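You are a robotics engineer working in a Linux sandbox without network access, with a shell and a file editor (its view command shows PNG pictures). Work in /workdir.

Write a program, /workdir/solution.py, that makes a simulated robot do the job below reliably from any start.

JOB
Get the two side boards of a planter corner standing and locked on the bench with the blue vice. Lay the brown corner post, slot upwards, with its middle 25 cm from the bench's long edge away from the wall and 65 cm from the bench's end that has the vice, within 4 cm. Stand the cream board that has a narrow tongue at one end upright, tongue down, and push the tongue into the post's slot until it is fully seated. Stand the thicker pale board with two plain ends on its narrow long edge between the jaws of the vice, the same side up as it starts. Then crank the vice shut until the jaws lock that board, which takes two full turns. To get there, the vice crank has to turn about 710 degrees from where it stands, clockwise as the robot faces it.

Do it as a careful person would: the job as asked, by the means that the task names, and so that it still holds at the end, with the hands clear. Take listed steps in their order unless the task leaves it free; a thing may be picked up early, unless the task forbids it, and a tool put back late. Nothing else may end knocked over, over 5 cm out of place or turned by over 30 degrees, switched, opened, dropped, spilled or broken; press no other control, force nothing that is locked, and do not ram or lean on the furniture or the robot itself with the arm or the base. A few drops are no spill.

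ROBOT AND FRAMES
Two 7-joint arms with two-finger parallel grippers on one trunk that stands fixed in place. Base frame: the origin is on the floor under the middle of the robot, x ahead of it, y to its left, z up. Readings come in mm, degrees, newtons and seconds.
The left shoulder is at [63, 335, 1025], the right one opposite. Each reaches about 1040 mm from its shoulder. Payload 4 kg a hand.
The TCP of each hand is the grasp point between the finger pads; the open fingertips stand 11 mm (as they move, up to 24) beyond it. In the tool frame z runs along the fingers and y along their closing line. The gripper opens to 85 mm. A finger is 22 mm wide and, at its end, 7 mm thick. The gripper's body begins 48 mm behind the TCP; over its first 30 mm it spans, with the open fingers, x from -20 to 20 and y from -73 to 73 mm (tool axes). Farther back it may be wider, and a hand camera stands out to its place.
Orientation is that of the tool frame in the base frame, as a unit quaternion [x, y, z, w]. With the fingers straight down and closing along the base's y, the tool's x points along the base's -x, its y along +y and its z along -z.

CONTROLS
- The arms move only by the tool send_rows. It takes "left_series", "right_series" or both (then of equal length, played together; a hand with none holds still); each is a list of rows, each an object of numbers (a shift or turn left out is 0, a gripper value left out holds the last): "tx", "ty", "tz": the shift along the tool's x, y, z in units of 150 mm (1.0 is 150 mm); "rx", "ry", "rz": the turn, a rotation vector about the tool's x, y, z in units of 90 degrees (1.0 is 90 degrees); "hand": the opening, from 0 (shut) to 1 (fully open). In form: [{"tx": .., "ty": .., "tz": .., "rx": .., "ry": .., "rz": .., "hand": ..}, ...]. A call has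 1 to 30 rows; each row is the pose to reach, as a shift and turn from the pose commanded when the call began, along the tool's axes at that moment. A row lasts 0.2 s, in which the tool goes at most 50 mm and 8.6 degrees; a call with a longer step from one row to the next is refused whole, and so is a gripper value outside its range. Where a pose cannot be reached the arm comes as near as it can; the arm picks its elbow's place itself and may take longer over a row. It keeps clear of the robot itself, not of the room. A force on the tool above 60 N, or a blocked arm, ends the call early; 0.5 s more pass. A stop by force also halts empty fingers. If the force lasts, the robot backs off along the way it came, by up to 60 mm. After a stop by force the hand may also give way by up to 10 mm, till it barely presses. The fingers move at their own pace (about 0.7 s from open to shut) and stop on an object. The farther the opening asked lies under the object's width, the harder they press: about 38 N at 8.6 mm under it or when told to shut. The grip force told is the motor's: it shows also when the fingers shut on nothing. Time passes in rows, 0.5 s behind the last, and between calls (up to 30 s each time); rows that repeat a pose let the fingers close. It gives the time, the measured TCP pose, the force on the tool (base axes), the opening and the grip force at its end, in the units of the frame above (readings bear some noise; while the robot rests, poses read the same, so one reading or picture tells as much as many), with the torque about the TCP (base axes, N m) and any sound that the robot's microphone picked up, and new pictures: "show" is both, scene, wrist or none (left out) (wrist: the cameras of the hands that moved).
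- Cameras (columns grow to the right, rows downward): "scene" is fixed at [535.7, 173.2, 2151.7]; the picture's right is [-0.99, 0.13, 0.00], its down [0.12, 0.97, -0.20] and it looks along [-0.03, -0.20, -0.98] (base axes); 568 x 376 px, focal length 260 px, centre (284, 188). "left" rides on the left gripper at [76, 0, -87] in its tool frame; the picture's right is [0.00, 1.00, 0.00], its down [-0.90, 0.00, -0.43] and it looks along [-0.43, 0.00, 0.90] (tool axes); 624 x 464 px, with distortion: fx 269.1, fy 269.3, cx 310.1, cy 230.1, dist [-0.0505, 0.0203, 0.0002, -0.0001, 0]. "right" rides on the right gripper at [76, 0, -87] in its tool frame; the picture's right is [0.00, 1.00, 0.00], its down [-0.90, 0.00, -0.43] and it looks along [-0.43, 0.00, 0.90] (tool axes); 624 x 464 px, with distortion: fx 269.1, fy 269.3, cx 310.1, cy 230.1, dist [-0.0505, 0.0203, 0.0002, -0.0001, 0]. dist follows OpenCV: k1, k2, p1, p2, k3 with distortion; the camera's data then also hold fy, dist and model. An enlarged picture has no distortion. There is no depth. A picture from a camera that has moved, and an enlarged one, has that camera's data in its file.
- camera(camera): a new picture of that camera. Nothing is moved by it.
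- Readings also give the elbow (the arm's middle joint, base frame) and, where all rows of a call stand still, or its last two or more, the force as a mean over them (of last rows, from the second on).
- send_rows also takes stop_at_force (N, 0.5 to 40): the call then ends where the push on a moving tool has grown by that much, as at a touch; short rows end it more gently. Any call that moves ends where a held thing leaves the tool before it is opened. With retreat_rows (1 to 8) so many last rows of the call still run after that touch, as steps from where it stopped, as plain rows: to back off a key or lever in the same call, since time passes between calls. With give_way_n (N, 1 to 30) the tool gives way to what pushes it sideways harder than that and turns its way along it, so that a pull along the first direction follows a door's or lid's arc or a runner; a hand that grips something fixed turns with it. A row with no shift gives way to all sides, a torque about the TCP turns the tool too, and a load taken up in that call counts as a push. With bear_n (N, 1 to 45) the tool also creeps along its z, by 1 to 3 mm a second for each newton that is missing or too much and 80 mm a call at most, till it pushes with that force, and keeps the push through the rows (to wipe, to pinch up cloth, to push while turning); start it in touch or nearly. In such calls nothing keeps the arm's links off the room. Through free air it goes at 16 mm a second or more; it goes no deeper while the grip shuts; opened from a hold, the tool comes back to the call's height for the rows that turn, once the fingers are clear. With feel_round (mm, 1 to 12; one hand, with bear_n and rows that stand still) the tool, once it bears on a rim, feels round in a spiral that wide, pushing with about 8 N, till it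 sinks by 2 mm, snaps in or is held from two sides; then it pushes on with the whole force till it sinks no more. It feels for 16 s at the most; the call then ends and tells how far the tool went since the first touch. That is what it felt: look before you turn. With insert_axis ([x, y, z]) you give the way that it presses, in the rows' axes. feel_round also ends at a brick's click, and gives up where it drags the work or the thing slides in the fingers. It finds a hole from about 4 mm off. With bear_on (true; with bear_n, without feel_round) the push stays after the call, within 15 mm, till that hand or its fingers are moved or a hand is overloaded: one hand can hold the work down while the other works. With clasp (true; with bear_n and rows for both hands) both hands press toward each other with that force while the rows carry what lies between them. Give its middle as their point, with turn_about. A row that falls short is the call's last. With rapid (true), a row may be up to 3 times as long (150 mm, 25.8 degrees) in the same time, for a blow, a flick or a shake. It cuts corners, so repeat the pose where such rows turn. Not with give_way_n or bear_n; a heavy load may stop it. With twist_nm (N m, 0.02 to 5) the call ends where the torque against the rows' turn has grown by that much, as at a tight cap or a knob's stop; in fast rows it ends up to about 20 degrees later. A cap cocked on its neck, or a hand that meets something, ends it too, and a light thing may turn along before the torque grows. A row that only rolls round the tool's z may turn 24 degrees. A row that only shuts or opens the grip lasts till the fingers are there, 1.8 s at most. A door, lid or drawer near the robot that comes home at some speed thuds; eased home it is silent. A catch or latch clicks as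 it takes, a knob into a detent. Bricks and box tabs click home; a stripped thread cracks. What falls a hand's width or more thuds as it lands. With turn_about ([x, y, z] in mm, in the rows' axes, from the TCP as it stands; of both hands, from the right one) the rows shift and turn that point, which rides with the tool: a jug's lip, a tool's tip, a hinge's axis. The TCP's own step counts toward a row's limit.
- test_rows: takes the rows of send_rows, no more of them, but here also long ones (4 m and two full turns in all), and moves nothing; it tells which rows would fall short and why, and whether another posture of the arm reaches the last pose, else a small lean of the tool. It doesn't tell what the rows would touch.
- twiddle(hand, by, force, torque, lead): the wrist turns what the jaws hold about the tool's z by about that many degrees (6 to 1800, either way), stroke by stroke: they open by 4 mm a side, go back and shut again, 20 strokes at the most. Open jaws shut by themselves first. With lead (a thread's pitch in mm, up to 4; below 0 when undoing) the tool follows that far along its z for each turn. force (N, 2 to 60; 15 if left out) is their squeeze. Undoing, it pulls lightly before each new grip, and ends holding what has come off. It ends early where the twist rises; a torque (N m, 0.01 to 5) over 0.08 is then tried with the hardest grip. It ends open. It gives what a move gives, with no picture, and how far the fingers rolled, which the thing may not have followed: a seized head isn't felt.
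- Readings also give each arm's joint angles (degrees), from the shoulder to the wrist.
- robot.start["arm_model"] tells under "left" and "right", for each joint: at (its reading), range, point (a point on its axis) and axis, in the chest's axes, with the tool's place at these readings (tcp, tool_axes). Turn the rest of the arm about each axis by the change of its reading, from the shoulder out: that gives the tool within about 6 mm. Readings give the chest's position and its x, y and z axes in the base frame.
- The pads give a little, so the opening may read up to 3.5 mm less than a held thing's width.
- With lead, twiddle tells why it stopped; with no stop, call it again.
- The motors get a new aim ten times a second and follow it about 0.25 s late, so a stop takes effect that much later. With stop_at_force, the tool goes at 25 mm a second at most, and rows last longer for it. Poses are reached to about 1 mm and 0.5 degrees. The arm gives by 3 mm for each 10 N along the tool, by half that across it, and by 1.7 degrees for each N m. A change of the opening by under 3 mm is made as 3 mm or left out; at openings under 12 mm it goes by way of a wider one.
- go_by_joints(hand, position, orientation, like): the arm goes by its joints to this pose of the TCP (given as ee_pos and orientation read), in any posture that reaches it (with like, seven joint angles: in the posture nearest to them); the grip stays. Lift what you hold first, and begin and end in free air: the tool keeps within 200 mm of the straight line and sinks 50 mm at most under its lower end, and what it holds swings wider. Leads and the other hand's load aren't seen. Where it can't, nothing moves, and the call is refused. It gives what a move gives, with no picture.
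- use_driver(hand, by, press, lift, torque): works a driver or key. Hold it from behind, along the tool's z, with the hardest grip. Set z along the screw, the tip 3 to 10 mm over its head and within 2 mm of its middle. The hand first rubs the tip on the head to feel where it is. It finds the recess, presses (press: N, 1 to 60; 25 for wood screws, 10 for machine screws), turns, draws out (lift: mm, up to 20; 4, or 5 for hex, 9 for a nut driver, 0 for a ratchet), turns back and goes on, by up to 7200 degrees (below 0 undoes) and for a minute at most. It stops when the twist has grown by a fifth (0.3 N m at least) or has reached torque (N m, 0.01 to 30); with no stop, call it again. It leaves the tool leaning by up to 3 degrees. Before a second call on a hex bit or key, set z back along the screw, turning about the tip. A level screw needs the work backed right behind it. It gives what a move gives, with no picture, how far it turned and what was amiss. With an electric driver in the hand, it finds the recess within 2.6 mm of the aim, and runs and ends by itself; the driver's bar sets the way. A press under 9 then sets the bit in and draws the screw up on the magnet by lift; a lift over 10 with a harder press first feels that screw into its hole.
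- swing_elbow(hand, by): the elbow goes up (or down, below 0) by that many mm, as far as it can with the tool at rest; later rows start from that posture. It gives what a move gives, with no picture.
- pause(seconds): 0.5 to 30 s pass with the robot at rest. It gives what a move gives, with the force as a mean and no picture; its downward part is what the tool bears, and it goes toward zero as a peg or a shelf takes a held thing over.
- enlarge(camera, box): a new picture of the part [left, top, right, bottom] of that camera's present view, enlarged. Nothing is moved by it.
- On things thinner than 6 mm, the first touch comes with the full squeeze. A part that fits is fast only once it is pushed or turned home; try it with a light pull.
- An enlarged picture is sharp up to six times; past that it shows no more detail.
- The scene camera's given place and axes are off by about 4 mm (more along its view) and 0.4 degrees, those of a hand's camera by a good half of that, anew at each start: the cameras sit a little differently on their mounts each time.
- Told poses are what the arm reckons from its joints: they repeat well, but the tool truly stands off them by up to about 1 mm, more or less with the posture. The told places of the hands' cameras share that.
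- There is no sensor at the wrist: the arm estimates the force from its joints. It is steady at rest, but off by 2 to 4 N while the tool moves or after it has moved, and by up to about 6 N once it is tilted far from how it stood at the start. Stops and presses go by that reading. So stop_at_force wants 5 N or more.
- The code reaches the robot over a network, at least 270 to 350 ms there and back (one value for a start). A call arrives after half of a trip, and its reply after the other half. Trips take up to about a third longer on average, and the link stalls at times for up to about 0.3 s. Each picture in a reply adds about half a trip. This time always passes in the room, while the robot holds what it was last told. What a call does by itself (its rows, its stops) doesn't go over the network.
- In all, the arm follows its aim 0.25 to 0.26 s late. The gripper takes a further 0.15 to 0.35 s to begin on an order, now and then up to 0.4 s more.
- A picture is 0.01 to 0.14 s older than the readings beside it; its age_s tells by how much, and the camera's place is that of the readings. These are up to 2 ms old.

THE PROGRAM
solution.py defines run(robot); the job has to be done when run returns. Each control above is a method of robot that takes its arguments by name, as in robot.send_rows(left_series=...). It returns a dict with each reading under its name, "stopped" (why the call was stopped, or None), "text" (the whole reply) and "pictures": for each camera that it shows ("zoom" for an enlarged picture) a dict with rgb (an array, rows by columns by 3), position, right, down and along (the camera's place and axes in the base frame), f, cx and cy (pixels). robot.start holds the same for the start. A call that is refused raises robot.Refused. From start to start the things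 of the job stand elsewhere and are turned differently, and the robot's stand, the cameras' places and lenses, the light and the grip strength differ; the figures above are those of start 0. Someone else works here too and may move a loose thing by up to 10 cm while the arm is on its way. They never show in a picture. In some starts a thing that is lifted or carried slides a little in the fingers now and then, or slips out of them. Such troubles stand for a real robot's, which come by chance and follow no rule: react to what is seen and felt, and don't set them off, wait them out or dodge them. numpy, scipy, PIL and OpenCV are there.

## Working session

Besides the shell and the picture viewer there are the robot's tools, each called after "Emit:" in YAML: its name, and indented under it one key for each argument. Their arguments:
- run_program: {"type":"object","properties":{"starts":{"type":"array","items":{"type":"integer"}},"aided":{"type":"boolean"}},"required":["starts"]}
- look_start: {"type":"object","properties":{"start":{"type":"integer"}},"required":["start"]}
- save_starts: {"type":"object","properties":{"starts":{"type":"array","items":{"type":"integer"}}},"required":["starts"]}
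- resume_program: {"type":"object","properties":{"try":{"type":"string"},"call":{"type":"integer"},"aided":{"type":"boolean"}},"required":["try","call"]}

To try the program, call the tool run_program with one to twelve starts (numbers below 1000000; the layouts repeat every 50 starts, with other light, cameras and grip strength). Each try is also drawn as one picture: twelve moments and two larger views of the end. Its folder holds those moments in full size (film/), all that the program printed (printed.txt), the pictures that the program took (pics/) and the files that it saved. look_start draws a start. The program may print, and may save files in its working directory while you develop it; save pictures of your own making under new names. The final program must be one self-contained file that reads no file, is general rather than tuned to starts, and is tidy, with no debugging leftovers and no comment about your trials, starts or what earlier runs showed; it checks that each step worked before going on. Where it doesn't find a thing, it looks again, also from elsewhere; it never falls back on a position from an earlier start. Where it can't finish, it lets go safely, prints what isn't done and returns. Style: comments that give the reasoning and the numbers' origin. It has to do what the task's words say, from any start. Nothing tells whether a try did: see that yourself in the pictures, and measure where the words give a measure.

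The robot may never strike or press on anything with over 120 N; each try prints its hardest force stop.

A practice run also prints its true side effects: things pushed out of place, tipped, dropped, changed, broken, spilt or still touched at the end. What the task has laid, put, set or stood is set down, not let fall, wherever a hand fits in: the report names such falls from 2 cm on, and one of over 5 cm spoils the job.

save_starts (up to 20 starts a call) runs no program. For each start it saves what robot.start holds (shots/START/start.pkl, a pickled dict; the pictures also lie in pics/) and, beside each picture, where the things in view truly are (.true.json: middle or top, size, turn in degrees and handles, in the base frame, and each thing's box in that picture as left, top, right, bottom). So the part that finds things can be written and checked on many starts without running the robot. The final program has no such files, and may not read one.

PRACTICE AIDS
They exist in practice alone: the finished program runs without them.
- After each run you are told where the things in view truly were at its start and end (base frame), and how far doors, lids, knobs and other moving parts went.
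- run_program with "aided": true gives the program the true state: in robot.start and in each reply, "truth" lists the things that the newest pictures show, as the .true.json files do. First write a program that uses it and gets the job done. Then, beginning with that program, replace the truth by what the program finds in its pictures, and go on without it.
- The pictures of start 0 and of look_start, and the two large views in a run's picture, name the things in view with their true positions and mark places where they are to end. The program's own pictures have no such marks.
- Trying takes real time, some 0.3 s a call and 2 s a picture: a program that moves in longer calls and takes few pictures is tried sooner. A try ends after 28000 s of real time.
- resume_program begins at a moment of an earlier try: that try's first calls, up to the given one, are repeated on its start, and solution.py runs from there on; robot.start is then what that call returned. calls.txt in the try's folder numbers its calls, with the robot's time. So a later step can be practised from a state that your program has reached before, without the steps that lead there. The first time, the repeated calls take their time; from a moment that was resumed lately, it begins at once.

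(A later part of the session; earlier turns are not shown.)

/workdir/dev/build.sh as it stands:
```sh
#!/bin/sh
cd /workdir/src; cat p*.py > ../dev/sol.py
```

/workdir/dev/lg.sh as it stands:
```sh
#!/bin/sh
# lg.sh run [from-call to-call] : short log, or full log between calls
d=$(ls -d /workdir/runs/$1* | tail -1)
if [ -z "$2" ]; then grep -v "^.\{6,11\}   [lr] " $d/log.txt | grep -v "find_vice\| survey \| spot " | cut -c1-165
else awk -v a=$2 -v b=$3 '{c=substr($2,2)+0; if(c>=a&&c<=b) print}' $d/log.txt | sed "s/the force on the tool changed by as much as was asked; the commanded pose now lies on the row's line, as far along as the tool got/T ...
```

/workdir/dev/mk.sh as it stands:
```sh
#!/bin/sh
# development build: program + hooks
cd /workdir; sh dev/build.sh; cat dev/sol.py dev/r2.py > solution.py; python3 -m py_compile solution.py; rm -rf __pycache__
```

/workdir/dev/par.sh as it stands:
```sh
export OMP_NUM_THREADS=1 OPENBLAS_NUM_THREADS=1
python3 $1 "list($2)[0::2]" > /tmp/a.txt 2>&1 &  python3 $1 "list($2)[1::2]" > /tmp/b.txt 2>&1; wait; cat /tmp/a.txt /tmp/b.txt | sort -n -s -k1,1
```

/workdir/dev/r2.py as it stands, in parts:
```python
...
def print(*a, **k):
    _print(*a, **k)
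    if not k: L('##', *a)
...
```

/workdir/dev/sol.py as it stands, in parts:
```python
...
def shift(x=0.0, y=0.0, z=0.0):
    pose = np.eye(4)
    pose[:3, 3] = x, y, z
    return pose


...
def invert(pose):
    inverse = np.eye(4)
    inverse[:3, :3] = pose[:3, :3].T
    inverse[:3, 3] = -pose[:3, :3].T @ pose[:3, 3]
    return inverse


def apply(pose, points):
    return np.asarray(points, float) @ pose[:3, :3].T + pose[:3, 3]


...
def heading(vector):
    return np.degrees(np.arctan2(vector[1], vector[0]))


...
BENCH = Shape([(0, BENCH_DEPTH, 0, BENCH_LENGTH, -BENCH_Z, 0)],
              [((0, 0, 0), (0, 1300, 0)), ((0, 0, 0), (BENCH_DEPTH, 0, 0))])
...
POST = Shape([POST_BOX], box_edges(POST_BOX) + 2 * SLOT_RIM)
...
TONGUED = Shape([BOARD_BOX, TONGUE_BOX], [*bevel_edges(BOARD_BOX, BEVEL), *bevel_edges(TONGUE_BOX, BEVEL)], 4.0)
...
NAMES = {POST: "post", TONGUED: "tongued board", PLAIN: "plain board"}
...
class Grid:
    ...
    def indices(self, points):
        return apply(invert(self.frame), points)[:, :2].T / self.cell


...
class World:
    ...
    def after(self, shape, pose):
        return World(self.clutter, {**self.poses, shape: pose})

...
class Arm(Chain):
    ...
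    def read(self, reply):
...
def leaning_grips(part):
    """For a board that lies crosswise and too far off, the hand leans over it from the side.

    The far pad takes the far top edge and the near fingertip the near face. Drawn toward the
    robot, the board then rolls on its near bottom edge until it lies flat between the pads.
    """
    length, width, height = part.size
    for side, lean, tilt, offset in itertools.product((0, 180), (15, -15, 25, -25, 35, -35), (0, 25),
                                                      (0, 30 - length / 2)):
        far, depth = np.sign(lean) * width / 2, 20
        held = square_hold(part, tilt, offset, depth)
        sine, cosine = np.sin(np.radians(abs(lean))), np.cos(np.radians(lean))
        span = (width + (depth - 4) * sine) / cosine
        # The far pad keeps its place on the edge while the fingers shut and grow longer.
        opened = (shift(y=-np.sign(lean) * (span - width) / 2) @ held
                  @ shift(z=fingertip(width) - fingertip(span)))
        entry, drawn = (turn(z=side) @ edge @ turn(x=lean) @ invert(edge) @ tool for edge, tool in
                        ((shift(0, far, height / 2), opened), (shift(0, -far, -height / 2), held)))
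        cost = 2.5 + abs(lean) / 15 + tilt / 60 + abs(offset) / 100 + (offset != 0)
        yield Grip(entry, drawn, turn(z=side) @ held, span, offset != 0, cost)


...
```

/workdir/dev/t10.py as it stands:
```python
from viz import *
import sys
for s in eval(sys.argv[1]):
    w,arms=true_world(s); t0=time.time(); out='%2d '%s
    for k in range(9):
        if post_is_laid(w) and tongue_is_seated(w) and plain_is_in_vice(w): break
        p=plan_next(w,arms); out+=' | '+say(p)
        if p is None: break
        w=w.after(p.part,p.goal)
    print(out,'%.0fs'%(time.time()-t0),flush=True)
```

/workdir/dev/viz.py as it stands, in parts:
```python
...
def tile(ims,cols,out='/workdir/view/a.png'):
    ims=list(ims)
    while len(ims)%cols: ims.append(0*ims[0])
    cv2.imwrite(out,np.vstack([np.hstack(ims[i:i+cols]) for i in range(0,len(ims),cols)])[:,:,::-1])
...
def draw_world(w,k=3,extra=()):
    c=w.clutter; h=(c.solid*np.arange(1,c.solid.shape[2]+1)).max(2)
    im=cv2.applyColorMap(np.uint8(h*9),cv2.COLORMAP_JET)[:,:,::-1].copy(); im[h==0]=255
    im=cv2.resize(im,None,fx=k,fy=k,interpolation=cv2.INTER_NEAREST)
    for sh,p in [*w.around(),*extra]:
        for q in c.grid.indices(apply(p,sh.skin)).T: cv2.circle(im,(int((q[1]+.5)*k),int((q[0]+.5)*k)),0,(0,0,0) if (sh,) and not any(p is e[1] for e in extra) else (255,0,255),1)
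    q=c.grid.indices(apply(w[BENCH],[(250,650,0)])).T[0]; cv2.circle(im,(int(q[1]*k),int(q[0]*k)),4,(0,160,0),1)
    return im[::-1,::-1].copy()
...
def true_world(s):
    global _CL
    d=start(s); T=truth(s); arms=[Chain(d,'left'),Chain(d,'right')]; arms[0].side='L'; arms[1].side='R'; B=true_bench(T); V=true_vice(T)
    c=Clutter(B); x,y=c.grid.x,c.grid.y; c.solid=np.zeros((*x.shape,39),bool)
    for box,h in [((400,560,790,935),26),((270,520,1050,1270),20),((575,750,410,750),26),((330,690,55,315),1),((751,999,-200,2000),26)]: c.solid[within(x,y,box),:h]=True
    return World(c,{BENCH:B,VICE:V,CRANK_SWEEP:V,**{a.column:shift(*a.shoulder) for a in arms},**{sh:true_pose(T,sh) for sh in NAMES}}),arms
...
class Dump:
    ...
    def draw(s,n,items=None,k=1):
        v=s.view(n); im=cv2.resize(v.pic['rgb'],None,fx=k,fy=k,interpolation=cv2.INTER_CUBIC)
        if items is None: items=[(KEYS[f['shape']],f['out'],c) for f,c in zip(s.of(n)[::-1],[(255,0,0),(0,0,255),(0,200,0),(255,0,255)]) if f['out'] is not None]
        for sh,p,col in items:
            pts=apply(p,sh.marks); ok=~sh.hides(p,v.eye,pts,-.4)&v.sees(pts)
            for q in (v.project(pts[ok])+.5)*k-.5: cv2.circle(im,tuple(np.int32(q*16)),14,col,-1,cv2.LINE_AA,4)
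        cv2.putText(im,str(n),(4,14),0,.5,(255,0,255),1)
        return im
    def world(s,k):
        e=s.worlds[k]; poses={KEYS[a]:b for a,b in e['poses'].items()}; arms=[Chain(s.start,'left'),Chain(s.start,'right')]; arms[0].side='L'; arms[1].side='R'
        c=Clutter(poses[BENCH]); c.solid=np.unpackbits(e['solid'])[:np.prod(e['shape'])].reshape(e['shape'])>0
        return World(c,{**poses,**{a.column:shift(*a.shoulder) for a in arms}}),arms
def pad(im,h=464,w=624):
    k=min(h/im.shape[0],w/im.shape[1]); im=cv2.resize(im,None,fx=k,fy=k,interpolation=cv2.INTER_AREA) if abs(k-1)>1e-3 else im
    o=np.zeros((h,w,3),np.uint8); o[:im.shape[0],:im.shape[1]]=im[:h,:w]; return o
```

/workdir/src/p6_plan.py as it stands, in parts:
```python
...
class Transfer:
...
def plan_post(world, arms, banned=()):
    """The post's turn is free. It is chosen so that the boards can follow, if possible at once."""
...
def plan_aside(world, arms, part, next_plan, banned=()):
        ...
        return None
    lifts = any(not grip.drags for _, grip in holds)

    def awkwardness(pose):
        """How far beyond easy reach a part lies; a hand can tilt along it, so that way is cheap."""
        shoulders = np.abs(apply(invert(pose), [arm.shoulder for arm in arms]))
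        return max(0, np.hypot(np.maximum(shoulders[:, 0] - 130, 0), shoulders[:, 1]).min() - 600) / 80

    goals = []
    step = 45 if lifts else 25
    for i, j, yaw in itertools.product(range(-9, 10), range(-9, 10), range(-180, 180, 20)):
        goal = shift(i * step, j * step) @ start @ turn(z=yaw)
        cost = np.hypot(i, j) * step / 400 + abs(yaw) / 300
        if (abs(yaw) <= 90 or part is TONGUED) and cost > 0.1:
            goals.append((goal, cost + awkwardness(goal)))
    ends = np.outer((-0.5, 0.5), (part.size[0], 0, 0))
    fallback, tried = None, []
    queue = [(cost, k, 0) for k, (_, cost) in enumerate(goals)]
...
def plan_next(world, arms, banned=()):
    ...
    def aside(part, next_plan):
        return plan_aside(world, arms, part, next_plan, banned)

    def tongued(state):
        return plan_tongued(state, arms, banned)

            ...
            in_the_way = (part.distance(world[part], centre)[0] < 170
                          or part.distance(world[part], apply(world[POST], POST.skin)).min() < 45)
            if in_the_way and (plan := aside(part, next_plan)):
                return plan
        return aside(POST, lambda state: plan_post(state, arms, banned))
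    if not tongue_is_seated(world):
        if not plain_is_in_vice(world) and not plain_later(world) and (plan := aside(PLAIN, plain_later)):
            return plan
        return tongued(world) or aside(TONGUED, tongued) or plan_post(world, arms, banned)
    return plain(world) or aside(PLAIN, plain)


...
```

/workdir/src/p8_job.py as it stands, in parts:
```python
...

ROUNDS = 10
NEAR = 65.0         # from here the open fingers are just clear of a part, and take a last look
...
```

```bash
cd /workdir; python3 - <<'E'
p='src/p6_plan.py'; s=open(p).read()
old=s[s.index("        # The far pad keeps its place"):s.index("        entry, drawn = (turn")]
s=s.replace(old,'''        # The far pad keeps its place on the edge while the fingers shut, and grow 4 mm longer.
        opened = shift(y=-np.sign(lean) * (span - width) / 2) @ held
''')
open(p,'w').write(s)
E
sh dev/build.sh; cd dev; cat > t18.py <<'E'
from viz import *
import sol
ims=[]
for s in eval(sys.argv[1]):
    w,arms=true_world(s); ims.append(draw_world(w,3)[:, 60:480][30:330])
    for a in arms:
        q=w.clutter.grid.indices(a.shoulder[None]).T[0]
    print(s,[ (NAMES[p][:2],(invert(w[BENCH])@w[p])[:2,3].round().tolist(),round(heading((invert(w[BENCH])@w[p])[:,0]))) for p in NAMES],[apply(invert(w[BENCH]),a.shoulder)[:2].round().tolist() for a in arms])
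print(arms[0].low,arms[0].high)
tile(ims,2)
E
python3 t18.py "[3,15,19,31]"
```

```text
3 [('po', [155.0, 477.0], -75), ('to', [242.0, 811.0], 166), ('pl', [381.0, 496.0], 136)] [[-445.0, 880.0], [-445.0, 220.0]]
15 [('po', [99.0, 504.0], 91), ('to', [105.0, 794.0], -163), ('pl', [344.0, 633.0], -164)] [[-395.0, 830.0], [-395.0, 170.0]]
19 [('po', [101.0, 508.0], -51), ('to', [250.0, 771.0], 162), ('pl', [431.0, 348.0], 1)] [[-445.0, 880.0], [-445.0, 220.0]]
31 [('po', [223.0, 521.0], -150), ('to', [264.0, 780.0], -89), ('pl', [466.0, 540.0], 114)] [[-395.0, 830.0], [-395.0, 170.0]]
[-175. -126. -175.    2. -175. -117. -175.] [175. 126. 175. 145. 175. 117. 175.]
```

View /workdir/view/a.png

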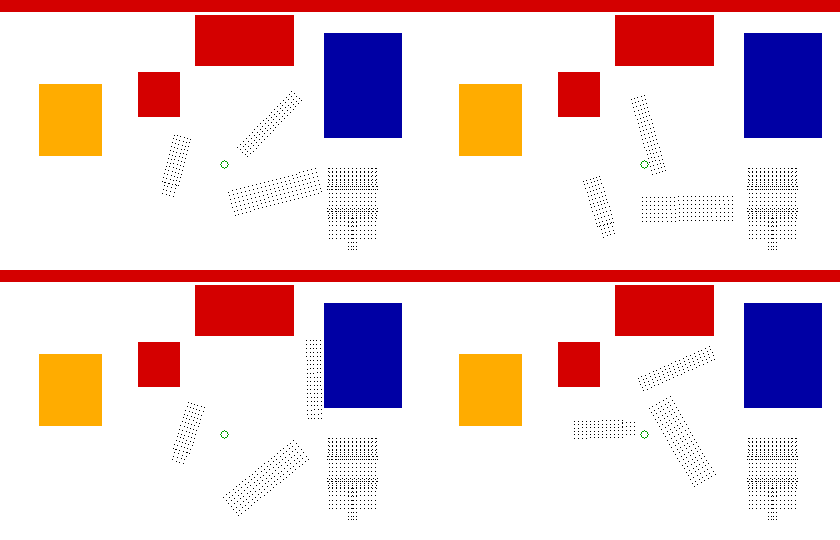

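```bash
cd /workdir; python3 - <<'E'
p='src/p6_plan.py'; s=open(p).read()
old=s[s.index("    def awkwardness(pose)"):s.index("    goals = []\n    step")]
new='''    def awkwardness(pose):
        """How far beyond easy reach a part lies; a hand can tilt along it, so that way is cheap.

        The tongued board is taken from behind, so its tongue should point away from the arm.
        """
        x, y, _ = apply(invert(pose), [arm.shoulder for arm in arms]).T
        far = np.maximum(0, np.hypot(np.maximum(np.abs(x) - 130, 0), y) - 600) / 80
        askew = np.maximum(0, np.abs(heading((-x, y))) - 45) / 45
        return (far + askew * (part is TONGUED)).min()

'''
s=s.replace(old,new)
s=s.replace('''        return tongued(world) or aside(TONGUED, tongued) or plan_post(world, arms, banned)
''','''        if plan := tongued(world) or aside(TONGUED, tongued):
            return plan
        plan = plan_post(world, arms, banned)
        return plan if plan and tongued(world.after(POST, plan.goal)) else None
''')
open(p,'w').write(s)
E
sh dev/build.sh; cd dev; time sh par.sh t10.py '[3,15,19,31,37,20,36,27,14,2]'
```

```text
 2  | plbR8.1 t30 l35 h95 | pobL4.7 t15 h30 | tobL3.0 t45 h30 | toSL1.5 t35 h135 | plVR1.0 t0 h135 7s
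 3  | plbL3.8 t-45 h95 | pobL4.9 t30 h30 | tobL3.6 t-15 h95 | pobL2.0 t30 h30 | toSL1.1 t35 h135 | plVR2.3 t30 h95 29s
14  | plbR5.6 t-26 l-15 h30 | pobR4.3 t0 h30 | tobL2.4 t0 h260 | toSL1.9 t45 h30 | plVR1.6 t-15 h95 8s
15  | plbL2.5 t-30 h260 | pobL8.8 t-15 h30 | plbL0.8 t0 h30 | tobL4.1 t0 drag h0 | tobL1.7 t0 h95 | toSR1.5 t25 h30 | plVL2.1 t-45 h95 29s
19  | pobL4.8 t15 h30 | tobL4.9 t0 drag h0 | tobL2.3 t0 h95 | toSR1.5 t25 h30 | plVR2.7 t45 h95 13s
20  | pobL4.8 t0 h30 | tobL1.7 t0 h30 | toSL3.2 t25 h135 | plVL1.6 t0 h135 11s
27  | plbR1.2 t30 h30 | pobL5.4 t-15 h30 | tobL2.9 t0 drag h0 | toSL1.6 t35 h135 | plVR1.7 t15 h135 9s
31  | tobL1.6 t0 h30 | pobL6.7 t-15 h30 | plbL8.0 t-30 l-35 h30 | toSL2.0 t35 h30 | plVR1.7 t-15 h135 37s
36  | plbL1.9 t30 h30 | pobL4.7 t15 h30 | tobL5.3 t-15 drag h0 | toSL1.7 t35 h30 | plVR1.8 t15 h135 14s
37  | plbL7.5 t27 l25 h260 | pobL5.1 t30 h30 | tobL5.8 t-30 drag h0 | tobL1.1 t0 h30 | toSL3.5 t45 h135 | plVR1.5 t30 h95 30s
real	1m34.402s
user	3m5.917s
sys	0m0.381s
```

```bash
cd /workdir; sed -i 's/^ROUNDS = 10/ROUNDS = 16/' src/p8_job.py; sh dev/mk.sh
```

```text
(no output)
```

Emit:
run_program:
  starts: [2,3,4,5,6,7]
  aided: true

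```text
start 2: the program ran to its end; ended at 759 s after 257 calls; force stops 0; side effects: vice rail tipped; picture: runs/018_start2/film.png
truly, at the start (base frame, mm): mortised post middle [643.0, 17.0, 882.0], turned -96.0 degrees; joinery bench top top [830.0, 500.0, 850.0], turned -90.0 degrees; tenoned rail middle [767.0, 276.0, 865.0], turned -76.0 degrees; mortise top [643.0, 17.0, 875.0], turned -96.0 degrees; door rail middle [917.0, -1.0, 885.0], turned 89.0 degrees; vice jaws top [586.0, -280.0, 900.0], turned -90.0 degrees; vice crank middle [399.0, -280.0, 974.0], turned to 0.0 degrees (shut 0.0, open 1800.0); vice jaw middle [536.0, -280.0, 930.0], slid to 0.0 (shut 0.0, open 50.0)
truly, at the end (base frame, mm): mortised post middle [705.0, 151.0, 882.0], turned -60.0 degrees; joinery bench top top [830.0, 500.0, 850.0], turned -90.0 degrees; tenoned rail middle [705.0, 151.0, 976.0], turned -44.0 degrees; door rail middle [659.0, -269.0, 982.0], turned 80.0 degrees; vice jaws top [586.0, -280.0, 900.0], turned -90.0 degrees; vice crank middle [399.0, -280.0, 974.0], turned to -0.0 degrees (shut 0.0, open 1800.0)
truly, parts that move: vice crank turns from 0 (shut) to 1800 (open) degrees: 0 at the start, 0 to 0 on the way, -0 at the end; vice jaw slides from 0 (shut) to 50 (open) mm: 0 at the start, 0 to 0 on the way, -0 at the end; radio volume knob turns from 0 (shut) to 270 (open) degrees: 0 at the start, 0 to 0 on the way, 0 at the end; radio tuning knob turns from 0 (shut) to 270 (open) degrees: 0 at the start, 0 to 0 on the way, 0 at the end; wax warmer switch turns from 0 (shut) to 90 (open) degrees: 0 at the start, 0 to 0 on the way, 0 at the end
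Trying again: the tongued board is not where it was.
Trying again: the plain board does not go down into its place.
Trying again: the right hand was stopped (stopped in row 5 (right hand): the held thing left the tool; the commanded pose is now the measured one).
Trying again: the plain board is not where it was.
Giving up: the plain board is nowhere to be seen.
Not done: stand the plain board in the vice, lock the vice.
plbL8.6 t-30 x5 l-35 h60 | pobL4.8 t-15 x0 h30 | tobL3.8 t30 x-4 h95 | toSL1.2 t35 x-15 h30 | plVR2.2 t-45 x8 h95 | plVR4.1 t45 x-8 h260 | plbR4.8 t0 x100 drag h0 sim 759 s, 257 calls, 68 pics

start 3: the program ran to its end; ended at 1328 s after 457 calls; force stops 0; side effects: none; picture: runs/018_start3/film.png
truly, at the start (base frame, mm): mortised post middle [660.0, -73.0, 882.0], turned -75.0 degrees; joinery bench top top [880.0, 450.0, 850.0], turned -90.0 degrees; tenoned rail middle [747.0, 261.0, 865.0], turned 166.0 degrees; mortise top [660.0, -73.0, 875.0], turned -75.0 degrees; door rail middle [886.0, -54.0, 885.0], turned 136.0 degrees; vice jaws top [636.0, -330.0, 900.0], turned -90.0 degrees; vice crank middle [449.0, -330.0, 974.0], turned to 0.0 degrees (shut 0.0, open 1800.0); vice jaw middle [586.0, -330.0, 930.0], slid to 0.0 (shut 0.0, open 50.0)
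truly, at the end (base frame, mm): mortised post middle [754.0, 100.0, 882.0], turned -30.0 degrees; joinery bench top top [880.0, 450.0, 850.0], turned -90.0 degrees; tenoned rail middle [754.0, 100.0, 976.0], turned -21.0 degrees; mortise top [754.0, 100.0, 875.0], turned -30.0 degrees; door rail middle [561.0, 307.0, 885.0], turned 77.0 degrees; vice jaws top [636.0, -330.0, 900.0], turned -90.0 degrees; vice crank middle [449.0, -330.0, 974.0], turned to 0.0 degrees (shut 0.0, open 1800.0)
truly, parts that move: vice crank turns from 0 (shut) to 1800 (open) degrees: 0 at the start, 0 to 0 on the way, 0 at the end; vice jaw slides from 0 (shut) to 50 (open) mm: 0 at the start, 0 to 0 on the way, 0 at the end; radio volume knob turns from 0 (shut) to 270 (open) degrees: 0 at the start, 0 to 0 on the way, 0 at the end; radio tuning knob turns from 0 (shut) to 270 (open) degrees: 0 at the start, 0 to 0 on the way, 0 at the end; wax warmer switch turns from 0 (shut) to 90 (open) degrees: 0 at the start, 0 to 0 on the way, 0 at the end
Trying again: the left arm can't make that way with the tongued board.
Trying again: the tongued board is not where it was.
Trying again: the tongued board is not where it was.
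Trying again: the plain board does not sit in the hand as it should.
Trying again: the plain board does not sit in the hand as it should.
Trying again: the place for the plain board is not to be seen under it.
Trying again: the place for the plain board is not to be seen under it.
Trying again: the plain board does not sit in the hand as it should.
Trying again: the place for the plain board is not to be seen under it.
Trying again: the place for the plain board is not to be seen under it.
Trying again: the place for the plain board is not to be seen under it.
Trying again: the place for the plain board is not to be seen under it.
Not done: stand the plain board in the vice, lock the vice.
plbL3.8 t-45 x8 h95 | pobL5.0 t-30 x1 h30 | tobL5.8 t-15 x-66 drag h0 | tobL4.0 t-15 x2 h95 | tobL6.3 t-15 x-66 drag h0 | tobL3.5 t0 x0 h95 | toSR1.8 t25 x-14 h30 | plVR2.2 t30 x-5 h95 | plVR2.3 t45 x-8 h95 | plVR2.3 t30 x-5 h95 | plVR2.3 t30 x-5 h95 | plVR2.3 t30 x-5 h95 | plVR2.9 t30 x-5 h135 | plVR2.9 t30 x-5 h135 | plVR3.0 t30 x-5 h135 | plVR3.0 t30 x-5 h135 sim 1327 s, 457 calls, 107 pics

start 4: the program ran to its end; ended at 367 s after 147 calls; force stops 0; side effects: none; picture: runs/018_start4/film.png
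truly, at the start (base frame, mm): mortised post middle [677.0, 329.0, 882.0], turned -83.0 degrees; joinery bench top top [830.0, 550.0, 850.0], turned -90.0 degrees; tenoned rail middle [634.0, 633.0, 865.0], turned -57.0 degrees; mortise top [677.0, 329.0, 875.0], turned -83.0 degrees; door rail middle [856.0, 159.0, 885.0], turned 121.0 degrees; vice jaws top [586.0, -230.0, 900.0], turned -90.0 degrees; vice crank middle [399.0, -230.0, 974.0], turned to 0.0 degrees (shut 0.0, open 1800.0); vice jaw middle [536.0, -230.0, 930.0], slid to 0.0 (shut 0.0, open 50.0)
truly, at the end (base frame, mm): mortised post middle [705.0, 199.0, 882.0], turned -75.0 degrees; joinery bench top top [830.0, 550.0, 850.0], turned -90.0 degrees; tenoned rail middle [705.0, 199.0, 976.0], turned 126.0 degrees; mortise top [705.0, 199.0, 875.0], turned -75.0 degrees; door rail middle [596.0, -232.0, 935.0], turned 90.0 degrees; vice crank middle [399.0, -225.0, 974.0], turned to 714.1 degrees (shut 0.0, open 1800.0)
truly, parts that move: vice crank turns from 0 (shut) to 1800 (open) degrees: 0 at the start, 0 to 714.1 on the way, 714.1 at the end; vice jaw slides from 0 (shut) to 50 (open) mm: 0 at the start, 0 to 19.8 on the way, 19.8 at the end; wax warmer switch turns from 0 (shut) to 90 (open) degrees: 0 at the start, 0 to 0 on the way, 0 at the end; radio volume knob turns from 0 (shut) to 270 (open) degrees: 0 at the start, 0 to 0 on the way, 0 at the end; radio tuning knob turns from 0 (shut) to 270 (open) degrees: 0 at the start, 0 to 0 on the way, 0 at the end
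Trying again: the left hand was stopped (it fell short).
The job is done.
pobL6.5 t0 x0 h30 | plbL4.0 t-45 x8 h95 | toSL1.4 t35 x-15 h95 | plVR1.6 t-15 x3 h135 | crank left 0.5 [0.42, -0.0, -0.91] sim 366 s, 147 calls, 33 pics

start 5: the program ran to its end; ended at 434 s after 163 calls; force stops 0; side effects: none; picture: runs/018_start5/film.png
truly, at the start (base frame, mm): mortised post middle [660.0, -120.0, 882.0], turned -169.0 degrees; joinery bench top top [780.0, 450.0, 850.0], turned -90.0 degrees; tenoned rail middle [695.0, 336.0, 865.0], turned 119.0 degrees; mortise top [660.0, -120.0, 875.0], turned -169.0 degrees; door rail middle [865.0, 30.0, 885.0], turned -168.0 degrees; vice jaws top [536.0, -330.0, 900.0], turned -90.0 degrees; vice crank middle [349.0, -330.0, 974.0], turned to 0.0 degrees (shut 0.0, open 1800.0); vice jaw middle [486.0, -330.0, 930.0], slid to 0.0 (shut 0.0, open 50.0)
truly, at the end (base frame, mm): mortised post middle [653.0, 99.0, 882.0], turned -165.0 degrees; joinery bench top top [780.0, 450.0, 850.0], turned -90.0 degrees; tenoned rail middle [653.0, 99.0, 976.0], turned -6.0 degrees; mortise top [653.0, 99.0, 875.0], turned -165.0 degrees; door rail middle [546.0, -329.0, 935.0], turned 90.0 degrees; vice crank middle [349.0, -326.0, 974.0], turned to 714.6 degrees (shut 0.0, open 1800.0)
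truly, parts that move: vice crank turns from 0 (shut) to 1800 (open) degrees: 0 at the start, 0 to 714.6 on the way, 714.6 at the end; vice jaw slides from 0 (shut) to 50 (open) mm: 0 at the start, 0 to 19.8 on the way, 19.8 at the end; radio tuning knob turns from 0 (shut) to 270 (open) degrees: 0 at the start, 0 to 0 on the way, 0 at the end; radio volume knob turns from 0 (shut) to 270 (open) degrees: 0 at the start, 0 to 0 on the way, 0 at the end; wax warmer switch turns from 0 (shut) to 90 (open) degrees: 0 at the start, 0 to 0 on the way, 0 at the end
Trying again: the right hand was stopped (stopped in row 6 (right hand): the held thing left the tool; the commanded pose is now the measured one).
Trying again: the left hand was stopped (stopped in row 1 (left hand): the held thing left the tool; the commanded pose is now the measured one).
The job is done.
pobR4.9 t30 x-1 h95 | pobR4.9 t15 x0 h95 | tobL1.3 t0 x0 h30 | toSL1.1 t35 x-15 h30 | plVR2.5 t45 x-8 h95 | crank left 0.8 [0.42, -0.58, -0.69] sim 434 s, 163 calls, 38 pics

start 6: the program ran to its end; ended at 1624 s after 715 calls; force stops 0; side effects: none; picture: runs/018_start6/film.png
truly, at the start (base frame, mm): mortised post middle [574.0, -142.0, 882.0], turned -124.0 degrees; joinery bench top top [780.0, 350.0, 850.0], turned -90.0 degrees; tenoned rail middle [524.0, 403.0, 865.0], turned 62.0 degrees; mortise top [574.0, -142.0, 875.0], turned -124.0 degrees; door rail middle [918.0, -193.0, 885.0], turned 85.0 degrees; vice jaws top [536.0, -430.0, 900.0], turned -90.0 degrees; vice crank middle [349.0, -430.0, 974.0], turned to 0.0 degrees (shut 0.0, open 1800.0); vice jaw middle [486.0, -430.0, 930.0], slid to 0.0 (shut 0.0, open 50.0)
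truly, at the end (base frame, mm): mortised post middle [637.0, 19.0, 882.0], turned -153.0 degrees; joinery bench top top [780.0, 350.0, 850.0], turned -90.0 degrees; tenoned rail middle [513.0, 345.0, 865.0], turned 65.0 degrees; mortise top [637.0, 19.0, 875.0], turned -153.0 degrees; door rail middle [776.0, -217.0, 885.0], turned 27.0 degrees; vice jaws top [536.0, -430.0, 900.0], turned -90.0 degrees; vice crank middle [349.0, -430.0, 974.0], turned to 0.0 degrees (shut 0.0, open 1800.0)
truly, parts that move: vice crank turns from 0 (shut) to 1800 (open) degrees: 0 at the start, 0 to 0 on the way, 0 at the end; vice jaw slides from 0 (shut) to 50 (open) mm: 0 at the start, 0 to 0 on the way, 0 at the end; wax warmer switch turns from 0 (shut) to 90 (open) degrees: 0 at the start, 0 to 0 on the way, 0 at the end; radio tuning knob turns from 0 (shut) to 270 (open) degrees: 0 at the start, 0 to 0 on the way, 0 at the end; radio volume knob turns from 0 (shut) to 270 (open) degrees: 0 at the start, 0 to 0 on the way, 0 at the end
Trying again: the right hand was stopped (it fell short).
Trying again: the right hand was stopped (it fell short).
Trying again: the plain board is not where it was.
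Trying again: the tongued board does not go down into its place.
Trying again: the tongued board does not go down into its place.
Trying again: the tongued board does not go down into its place.
Trying again: the tongued board does not go down into its place.
Trying again: the tongued board does not go down into its place.
Trying again: the tongued board does not go down into its place.
Trying again: the tongued board does not go down into its place.
Trying again: the tongued board does not go down into its place.
Trying again: the tongued board does not go down into its place.
Trying again: the tongued board does not go down into its place.
Trying again: the tongued board does not go down into its place.
Not done: seat the tongued board, stand the plain board in the vice, lock the vice.
plbR6.8 t30 x-5 l35 h30 | plbR6.6 t30 x-5 l35 h30 | plbR8.0 t0 x-100 l35 drag h0 | plbR6.1 t27 x-5 l25 h30 | pobR1.5 t15 x0 h30 | toSL1.0 t35 x-15 h30 | toSL0.9 t35 x-15 h30 | toSL0.9 t35 x-15 h30 | toSL0.9 t35 x-15 h30 | toSL1.0 t35 x-15 h30 | toSL1.0 t35 x-15 h30 | toSL1.1 t45 x-16 h30 | toSL1.0 t35 x-15 h30 | toSL0.9 t35 x-15 h30 | toSL0.9 t35 x-15 h30 | toSL0.9 t35 x-15 h30 sim 1623 s, 715 calls, 183 pics

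start 7: the program ran to its end; ended at 1301 s after 568 calls; force stops 0; side effects: none; picture: runs/018_start7/film.png
truly, at the start (base frame, mm): mortised post middle [500.0, 76.0, 882.0], turned -83.0 degrees; joinery bench top top [830.0, 500.0, 850.0], turned -90.0 degrees; tenoned rail middle [505.0, 601.0, 865.0], turned 88.0 degrees; mortise top [500.0, 76.0, 875.0], turned -83.0 degrees; door rail middle [703.0, 84.0, 885.0], turned -23.0 degrees; vice jaws top [586.0, -280.0, 900.0], turned -90.0 degrees; vice crank middle [399.0, -280.0, 974.0], turned to 0.0 degrees (shut 0.0, open 1800.0); vice jaw middle [536.0, -280.0, 930.0], slid to 0.0 (shut 0.0, open 50.0)
truly, at the end (base frame, mm): mortised post middle [707.0, 152.0, 882.0], turned -150.0 degrees; joinery bench top top [830.0, 500.0, 850.0], turned -90.0 degrees; tenoned rail middle [707.0, 152.0, 976.0], turned -59.0 degrees; mortise top [707.0, 152.0, 875.0], turned -150.0 degrees; door rail middle [754.0, -109.0, 885.0], turned -1.0 degrees; vice jaws top [586.0, -280.0, 900.0], turned -90.0 degrees; vice crank middle [399.0, -280.0, 974.0], turned to 0.0 degrees (shut 0.0, open 1800.0); vice jaw middle [536.0, -280.0, 930.0], slid to 0.0 (shut 0.0, open 50.0)
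truly, parts that move: vice crank turns from 0 (shut) to 1800 (open) degrees: 0 at the start, 0 to 0 on the way, 0 at the end; vice jaw slides from 0 (shut) to 50 (open) mm: 0 at the start, 0 to 0 on the way, 0 at the end; radio volume knob turns from 0 (shut) to 270 (open) degrees: 0 at the start, 0 to 0 on the way, 0 at the end; radio tuning knob turns from 0 (shut) to 270 (open) degrees: 0 at the start, 0 to 0 on the way, 0 at the end; wax warmer switch turns from 0 (shut) to 90 (open) degrees: 0 at the start, 0 to 0 on the way, 0 at the end; disc drawer slides from 0 (shut) to 359 (open) mm: 0 at the start, 0 to 0 on the way, 0 at the end
Trying again: the tongued board does not go down into its place.
Trying again: the place for the plain board is not to be seen under it.
Trying again: the place for the plain board is not to be seen under it.
Trying again: the place for the plain board is not to be seen under it.
Trying again: the place for the plain board is not to be seen under it.
Trying again: the place for the plain board is not to be seen under it.
Trying again: the place for the plain board is not to be seen under it.
Trying again: the place for the plain board is not to be seen under it.
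refused 1 it found no way there; nothing moved
Trying again: the place for the plain board is not to be seen under it.
Trying again: the place for the plain board is not to be seen under it.
Trying again: the place for the plain board is not to be seen under it.
Trying again: the place for the plain board is not to be seen under it.
Trying again: the place for the plain board is not to be seen under it.
Not done: stand the plain board in the vice, lock the vice.
plbR1.9 t-45 x8 h30 | pobL1.5 t15 x0 h30 | toSL0.8 t35 x-15 h30 | toSL0.9 t45 x-16 h30 | plVR2.0 t-30 x5 h135 | plVR2.0 t30 x-5 h135 | plVR2.0 t30 x-5 h135 | plVR2.0 t30 x-5 h135 | plVR2.0 t30 x-5 h135 | plVR2.0 t30 x-5 h135 | plVR2.0 t15 x-3 h135 | plVR2.0 t30 x-5 h135 | plVR2.0 t30 x-5 h135 | plVR2.0 t30 x-5 h135 | plVR2.0 t30 x-5 h135 | plVR2.0 t15 x-3 h135 sim 1300 s, 567 calls, 138 pics
```

```bash
cd /workdir; sh dev/lg.sh 018_start7 | grep "plain\|vice\|PLAN" | sed -n 5,26p; sh dev/lg.sh 018_start3 | grep "plain\|vice\|plV" | sed -n 5,32p
```

```text
  114 c36 PLAN pobL1.5 t15 x0 h30 6s
  176 c57 PLAN toSL0.8 t35 x-15 h30 1s
  273 c104 PLAN toSL0.9 t45 x-16 h30 1s
  347 c138 PLAN plVR2.0 t-30 x5 h135 1s
  367 c143 fit 39 track plain sup 0.80 ends 0.82 by [-0.   0.1  0. ] [0.  0.  0.1] err [ 1.5 -1.   0. ] yaw -0.4 tilt 0/0.0
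  373 c147 fit 40 track plain sup 0.78 ends 0.86 by [0.2 0.2 0. ] [ 0.   0.  -0.1] err [ 1.2 -1.2  0. ] yaw -0.5 tilt 0/0.0
  380 c150 fit 41 take plain sup 0.74 ends 0.88 by [-0.2 -0.3  0. ] [0.  0.  0.1] err [ 1.5 -0.9  0. ] yaw -0.4 tilt 0/0.0
  387 c153 fit 42 see_held plain sup 0.65 ends 0.88 by [ 0.1 -0.   0.3] [-0.  -0.1 -0. ] err [ 1.2  0.3 -0.3] yaw 0.2 tilt 1/0.4
  390 c156 fit 43 see_held plain sup 0.63 ends 0.82 by [-0.2  0.   0.2] [-0.  -0.3  0. ] err [0.9 0.7 0.2] yaw 0.2 tilt 0/0.6
  390 c156 fit 43 see_base vice sup 0.63 ends 0.52 by [-1.6  1.   0. ] [ 0.   0.  -0.2] 
  392 c158 fit 44 see_held plain sup 0.67 ends 0.83 by [ 0.1 -0.  -0.1] [ 0.   0.1 -0. ] err [1.2 0.2 0.4] yaw -0.3 tilt 1/0.3
  392 c158 fit 44 see_base vice sup 0.84 ends 0.83 by [ 3.4 -0.2  0. ] [0. 0. 0.] 
  394 c160 fit 45 see_held plain sup 0.66 ends 0.83 by [-0.2  0.  -0. ] [-0.  -0.1  0. ] err [1.  0.1 1. ] yaw -0.3 tilt 1/0.2
  394 c160 fit 45 see_base vice sup 0.61 ends 0.52 by [-0.  0.  0.] [ 0.  0. -0.] 
  399 c162 fit 46 see_held plain sup 0.69 ends 0.78 by [-3.8 -0.   4.9] [-0.  -5.5  0. ] err [1.  4.1 5.2] yaw 0.2 tilt 0/5.9
  403 c165 fit 47 see_held plain sup 0.67 ends 0.91 by [ 3.7 -0.  -4.6] [ 0.   5.2 -0. ] err [ 0.9 -1.   1. ] yaw -0.2 tilt 6/5.3
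  403 c165 fit 47 see_base vice sup 0.64 ends 0.52 by [-3.4 -0.5  0. ] [0.  0.  0.1] 
  405 c167 fit 48 see_held plain sup 0.64 ends 0.85 by [ 0.4 -0.  -0.7] [-0.   0.7 -0. ] err [ 1.  -0.5  0.9] yaw -0.3 tilt 1/0.8
  405 c167 fit 48 see_base vice sup 0.86 ends 0.86 by [3.2 0.2 0. ] [ 0.   0.  -0.1] 
  407 c169 fit 49 see_held plain sup 0.67 ends 0.84 by [-0.7 -0.  -0.2] [ 0.  -0.4  0. ] err [ 1.6 -0.2  0.4] yaw 0.1 tilt 0/0.6
  407 c169 fit 49 see_base vice sup 0.72 ends 0.67 by [-0.2  0.2  0. ] [ 0.  0. -0.] 
  412 c171 fit 50 see_held plain sup 0.68 ends 0.75 by [-3.8 -0.   4.9] [-0.  -5.6 -0. ] err [0.9 3.5 5. ] yaw -0.4 tilt 0/5.8
  541 c177 fit 45 track plain sup 0.67 ends 0.62 by [ 1.8 -1.8  0. ] [0.  0.  0.1] err [ 0.6 -1.   0. ] yaw 0.1 tilt 0/0.0
  546 c181 fit 46 track plain sup 0.68 ends 0.56 by [-0.5 -0.1  0. ] [0. 0. 0.] err [ 0.5 -1.5  0. ] yaw 0.2 tilt 0/0.0
  553 c184 fit 47 take plain sup 0.59 ends 0.67 by [-2.1  0.2  0. ] [ 0.   0.  -0.2] err [-0.2 -3.6  0. ] yaw -0.1 tilt 0/0.0
  561 c187 fit 48 see_held plain sup 0.44 ends 0.68 by [ 2.9  0.  -0.3] [-0.   0.1  0. ] err [ 0.2 -1.2 -0.6] yaw -0.4 tilt 0/0.6
  578 c193 ## Trying again: the plain board does not sit in the hand as it should.
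  601 c200 PLAN plVR2.3 t45 x-8 h95 1s
  629 c205 fit 51 track plain sup 0.73 ends 0.60 by [-1.2  1.5  0. ] [0. 0. 0.] err [-0.9 -1.4  0. ] yaw -0.0 tilt 0/0.0
  635 c209 fit 52 track plain sup 0.73 ends 0.70 by [0.  0.1 0. ] [ 0.  0. -0.] err [-1.  -1.4  0. ] yaw -0.1 tilt 0/0.0
  641 c212 fit 53 take plain sup 0.63 ends 0.73 by [0.6 0.2 0. ] [ 0.  0. -0.] err [-1.1 -0.7  0. ] yaw -0.1 tilt 0/0.0
  649 c215 fit 54 see_held plain sup 0.52 ends 0.76 by [1.7 0.  1.9] [-0.   1.9 -0. ] err [-1.8  0.3  1.2] yaw -0.3 tilt 0/1.7
  653 c218 fit 55 see_held plain sup 0.52 ends 0.76 by [-0.3  0.  -0.4] [ 0.  -0.4  0. ] err [-2.   0.3  1.1] yaw -0.2 tilt 2/0.4
  653 c218 fit 55 see_base vice sup 0.61 ends 0.47 by [ 0.6 -0.7  0. ] [ 0.   0.  -0.1] 
  658 c220 fit 56 see_held plain sup 0.49 ends 0.68 by [-3.   0.   1.9] [-0.   1.8 -0. ] err [-1.6 -1.4  3.2] yaw -0.1 tilt 0/1.5
  674 c226 ## Trying again: the plain board does not sit in the hand as it should.
  695 c234 PLAN plVR2.3 t30 x-5 h95 1s
  722 c239 fit 59 track plain sup 0.77 ends 0.81 by [0.1 1.7 0. ] [0. 0. 0.] err [-0.3 -0.8  0. ] yaw 0.1 tilt 0/0.0
  728 c243 fit 60 track plain sup 0.73 ends 0.79 by [-0.1 -0.2  0. ] [0.  0.  0.1] err [-0.2 -0.9  0. ] yaw 0.1 tilt 0/0.0
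  735 c246 fit 61 take plain sup 0.69 ends 0.74 by [-0.2  0.3  0. ] [ 0.   0.  -0.1] err [-0.6 -1.   0. ] yaw 0.1 tilt 0/0.0
  745 c249 fit 62 see_held plain sup 0.57 ends 0.74 by [-0.   0.   0.4] [0.  0.1 0. ] err [-2.  -0.8  0.1] yaw -0.2 tilt 1/0.4
  749 c252 fit 63 see_held plain sup 0.56 ends 0.70 by [0.1 0.  0.1] [0.  0.1 0. ] err [-0.8 -1.1  0.7] yaw 0.3 tilt 0/0.4
  749 c252 fit 63 see_base vice sup 0.53 ends 0.38 by [0.4 0.4 0. ] [ 0.   0.  -0.1] 
  766 c258 ## Trying again: the place for the plain board is not to be seen under it.
  787 c266 PLAN plVR2.3 t30 x-5 h95 1s
  814 c271 fit 66 track plain sup 0.74 ends 0.81 by [0.2 1.5 0. ] [0. 0. 0.] err [-0.7 -0.3  0. ] yaw 0.4 tilt 0/0.0
  820 c275 fit 67 track plain sup 0.75 ends 0.79 by [-0.4  0.   0. ] [0.  0.  0.1] err [-0.9 -0.7  0. ] yaw 0.5 tilt 0/0.0
  827 c278 fit 68 take plain sup 0.70 ends 0.78 by [0.3 0.2 0. ] [ 0.   0.  -0.2] err [-0.  -0.4  0. ] yaw 0.4 tilt 0/0.0
  835 c281 fit 69 see_held plain sup 0.52 ends 0.74 by [-0.1  0.   0.7] [-0.   0.3 -0. ] err [-1.3 -0.7  1.1] yaw -0.3 tilt 1/0.5
  839 c284 fit 70 see_held plain sup 0.56 ends 0.77 by [ 0.1  0.  -0.2] [ 0.  -0.1  0. ] err [-1.3 -0.6  0.3] yaw 0.1 tilt 0/0.2
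```

```bash
cd /workdir; sh dev/lg.sh 018_start2 | grep -A40 "plVR2.2" | head -40
```

```text
  337 c121 PLAN plVR2.2 t-45 x8 h95 0s
  366 c126 fit 28 track plain sup 0.77 ends 0.79 by [ 2.4 -0.8  0. ] [ 0.   0.  -0.2] err [-1.8 -1.7  0. ] yaw -0.6 tilt 0/0.0
  372 c130 fit 29 track plain sup 0.81 ends 0.80 by [0.2 0.1 0. ] [0.  0.  0.1] err [-1.9 -1.9  0. ] yaw -0.5 tilt 0/0.0
  379 c133 fit 30 take plain sup 0.69 ends 0.81 by [-0.1  0.3  0. ] [ 0.   0.  -0.2] err [-1.6 -2.   0. ] yaw -0.7 tilt 0/0.0
  388 c136 fit 31 see_held plain sup 0.73 ends 0.83 by [-0.3 -0.  -0.4] [ 0.   0.1 -0. ] err [-0.9 -1.6  0.5] yaw -0.2 tilt 0/0.0
  391 c139 fit 32 see_held plain sup 0.75 ends 0.81 by [-0.1  0.  -0.1] [ 0. -0.  0.] err [-1.1 -1.6  0.8] yaw -0.2 tilt 0/0.0
  391 c139 fit 32 see_base vice sup 0.74 ends 0.63 by [ 0.9 -1.2  0. ] [ 0.   0.  -0.1] 
  396 c141 fit 33 see_held plain sup 0.67 ends 0.79 by [0.8 0.  2.8] [-0.  -1.2  0. ] err [-0.8 -2.3  3.4] yaw -0.5 tilt 0/0.8
  401 c144 fit 34 see_held plain sup 0.74 ends 0.82 by [-0.8 -0.  -2.5] [ 0.   1.1 -0. ] err [-0.9 -1.3  1.3] yaw -0.6 tilt 0/0.6
  401 c144 fit 34 see_base vice sup 0.65 ends 0.51 by [0.2 0.4 0. ] [0. 0. 0.] 
  406 c146 fit 35 see_held plain sup 0.65 ends 0.79 by [0.7 0.  2.6] [-0.  -1.1  0. ] err [-0.4 -2.5  3.5] yaw -0.1 tilt 0/1.0
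  410 c149 fit 36 see_held plain sup 0.72 ends 0.83 by [-0.6  0.  -2.6] [ 0.   1.3 -0. ] err [-0.9 -1.8  1.1] yaw -0.6 tilt 1/1.4
  410 c149 fit 36 see_base vice sup 0.66 ends 0.52 by [ 0.1 -0.2  0. ] [0. 0. 0.] 
  415 c151 fit 37 see_held plain sup 0.68 ends 0.79 by [ 0.7 -0.   2.6] [-0.  -1.1  0. ] err [-0.5 -3.2  3.4] yaw -0.5 tilt 0/0.9
  434 c158 ## Trying again: the plain board does not go down into its place.
  454 c166 PLAN plVR4.1 t45 x-8 h260 0s
  482 c171 fit 40 track plain sup 0.78 ends 0.80 by [-2.1  1.5  0. ] [ 0.   0.  -0.2] err [-2.2 -2.5  0. ] yaw -0.4 tilt 0/0.0
  488 c175 fit 41 track plain sup 0.81 ends 0.81 by [-0.1 -0.5  0. ] [ 0.  0. -0.] err [-1.9 -2.8  0. ] yaw -0.4 tilt 0/0.0
  494 c178 fit 42 take plain sup 0.68 ends 0.81 by [0.7 0.1 0. ] [ 0.   0.  -0.1] err [-1.5 -2.2  0. ] yaw -0.6 tilt 0/0.0
  506 c181 fit 43 see_held plain sup 0.74 ends 0.85 by [ 3.6  0.  -7.1] [ 0.   1.4 -0. ] err [ 0.3 -0.7 -0.2] yaw -0.6 tilt 1/1.9
  510 c184 fit 44 see_held plain sup 0.71 ends 0.83 by [-0.1  0.   0.3] [ 0.   0.1 -0. ] err [-0.2 -1.1 -0.4] yaw -0.7 tilt 1/0.0
  510 c184 fit 44 see_base vice sup 0.60 ends 0.48 by [-0.2 -0.4  0. ] [0. 0. 0.] 
  513 c185 ## Trying again: the right hand was stopped (stopped in row 5 (right hand): the held thing left the tool; the commanded pose is now the measured one).
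  567 c204 PLAN plbR4.8 t0 x100 drag h0 3s
  588 c208 fit 52 track plain sup 0.41 ends 0.36 by [  5.3 -21.    0. ] [ 0.   0.  -1.6] err [ 40.2  42.7 -97. ] yaw -1.2 tilt 90/0.0
  588 c208 ## Trying again: the plain board is not where it was.
  756 c255 ## Giving up: the plain board is nowhere to be seen.
  759 c257 ## Not done: stand the plain board in the vice, lock the vice.
```

```bash
cd /workdir; sh dev/lg.sh 018_start2 138 143; sh dev/lg.sh 018_start2 179 186;  sh dev/lg.sh 018_start7 160 163; cd dev; python3 - <<'E'
from viz import *
a=Dump('018_start2'); b=Dump('018_start7'); c=Dump('018_start3')
tile([pad(a.draw(32)),pad(a.draw(33)),pad(b.draw(45)),pad(b.draw(46)),pad(c.draw(48)),pad(c.draw(63))],2)
E
```

```text
  391 c138   r 5 feel  [ 583.2 -287.2 1044. ] F [ 1.8 -2.8 -3.4] w 44.7 39.9 HELD doo [-25   1  38] z999 t0 
  391 c139 fit 32 see_held plain sup 0.75 ends 0.81 by [-0.1  0.  -0.1] [ 0. -0.  0.] err [-1.1 -1.6  0.8] yaw -0.2 tilt 0/0.0
  391 c139 fit 32 see_base vice sup 0.74 ends 0.63 by [ 0.9 -1.2  0. ] [ 0.   0.  -0.1] 
  396 c140   r 17 feel  [ 584.5 -287.4  979.8] F [-0.6 -3.7 -1.7] w 44.7 40.6 HELD doo [-25   0  38] z935 t0 stopped in row 16 (right hand): TOUCH
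  396 c141 fit 33 see_held plain sup 0.67 ends 0.79 by [0.8 0.  2.8] [-0.  -1.2  0. ] err [-0.8 -2.3  3.4] yaw -0.5 tilt 0/0.8
  400 c142   r 8   [ 583.8 -287.5 1040.9] F [ 1.9 -3.6 -5. ] w 44.7 40.6 HELD doo [-25   0  38] z996 t0 
  401 c143   r 1 feel  [ 584.6 -288.7 1041. ] F [ 1.  -3.3 -4.6] w 44.7 40.8 HELD doo [-25   0  38] z996 t0 
  500 c179   r 18   [ 568.8  317.7 1188.7] F [ 1.3 -1.6 -4.6] w 44.7 40.8 HELD doo [-24  -1  39] z1144 t0 
  506 c180   r 20   [ 582.4 -270.2 1185.4] F [ 0.2 -1.2 -3.3] w 44.7 40.9 HELD doo [-29   0  44] z1134 t1 
  506 c181 fit 43 see_held plain sup 0.74 ends 0.85 by [ 3.6  0.  -7.1] [ 0.   1.4 -0. ] err [ 0.3 -0.7 -0.2] yaw -0.6 tilt 1/1.9
  508 c182   r 5   [ 583.9 -267.6 1073.7] F [-0.9 -1.6 -2.5] w 44.7 41.4 HELD doo [-29   0  43] z1023 t1 
  510 c183   r 5 feel  [ 584.7 -265.6 1050. ] F [ 0.3 -1.  -2.2] w 44.7 40.5 HELD doo [-29  -1  43] z999 t1 
  510 c184 fit 44 see_held plain sup 0.71 ends 0.83 by [-0.1  0.   0.3] [ 0.   0.1 -0. ] err [-0.2 -1.1 -0.4] yaw -0.7 tilt 1/0.0
  510 c184 fit 44 see_base vice sup 0.60 ends 0.48 by [-0.2 -0.4  0. ] [0. 0. 0.] 
  513 c185   r 25   [ 583.5 -268.7 1162.6] F [-0.7 -1.1 -0.2] w 13.5 1.8 HELD doo [-130  -75  124] z983 t90 stopped in row 5 (right hand): the held thing left the tool; the commanded pose is now the m
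  513 c185 ## Trying again: the right hand was stopped (stopped in row 5 (right hand): the held thing left the tool; the commanded pose is now the measured one).
  515 c186   r 4   [ 562.  -237.3 1205.3] F [ 2.  -1.2  0.6] w 0.0 32.8 HELD doo [-141  -95  177] z982 t90 
  394 c160 fit 45 see_held plain sup 0.66 ends 0.83 by [-0.2  0.  -0. ] [-0.  -0.1  0. ] err [1.  0.1 1. ] yaw -0.3 tilt 1/0.2
  394 c160 fit 45 see_base vice sup 0.61 ends 0.52 by [-0.  0.  0.] [ 0.  0. -0.] 
  399 c161   r 17 feel  [ 587.7 -285.5  980.6] F [-1.4 -1.5 -4.2] w 44.9 37.6 HELD doo [-18   0  42] z935 t0 stopped in row 17 (right hand): TOUCH
  399 c162 fit 46 see_held plain sup 0.69 ends 0.78 by [-3.8 -0.   4.9] [-0.  -5.5  0. ] err [1.  4.1 5.2] yaw 0.2 tilt 0/5.9
  402 c163   r 8   [ 587.8 -285.8 1039.1] F [-2.  -2.  -8.1] w 44.9 37.7 HELD doo [-18   0  43] z993 t0 
```

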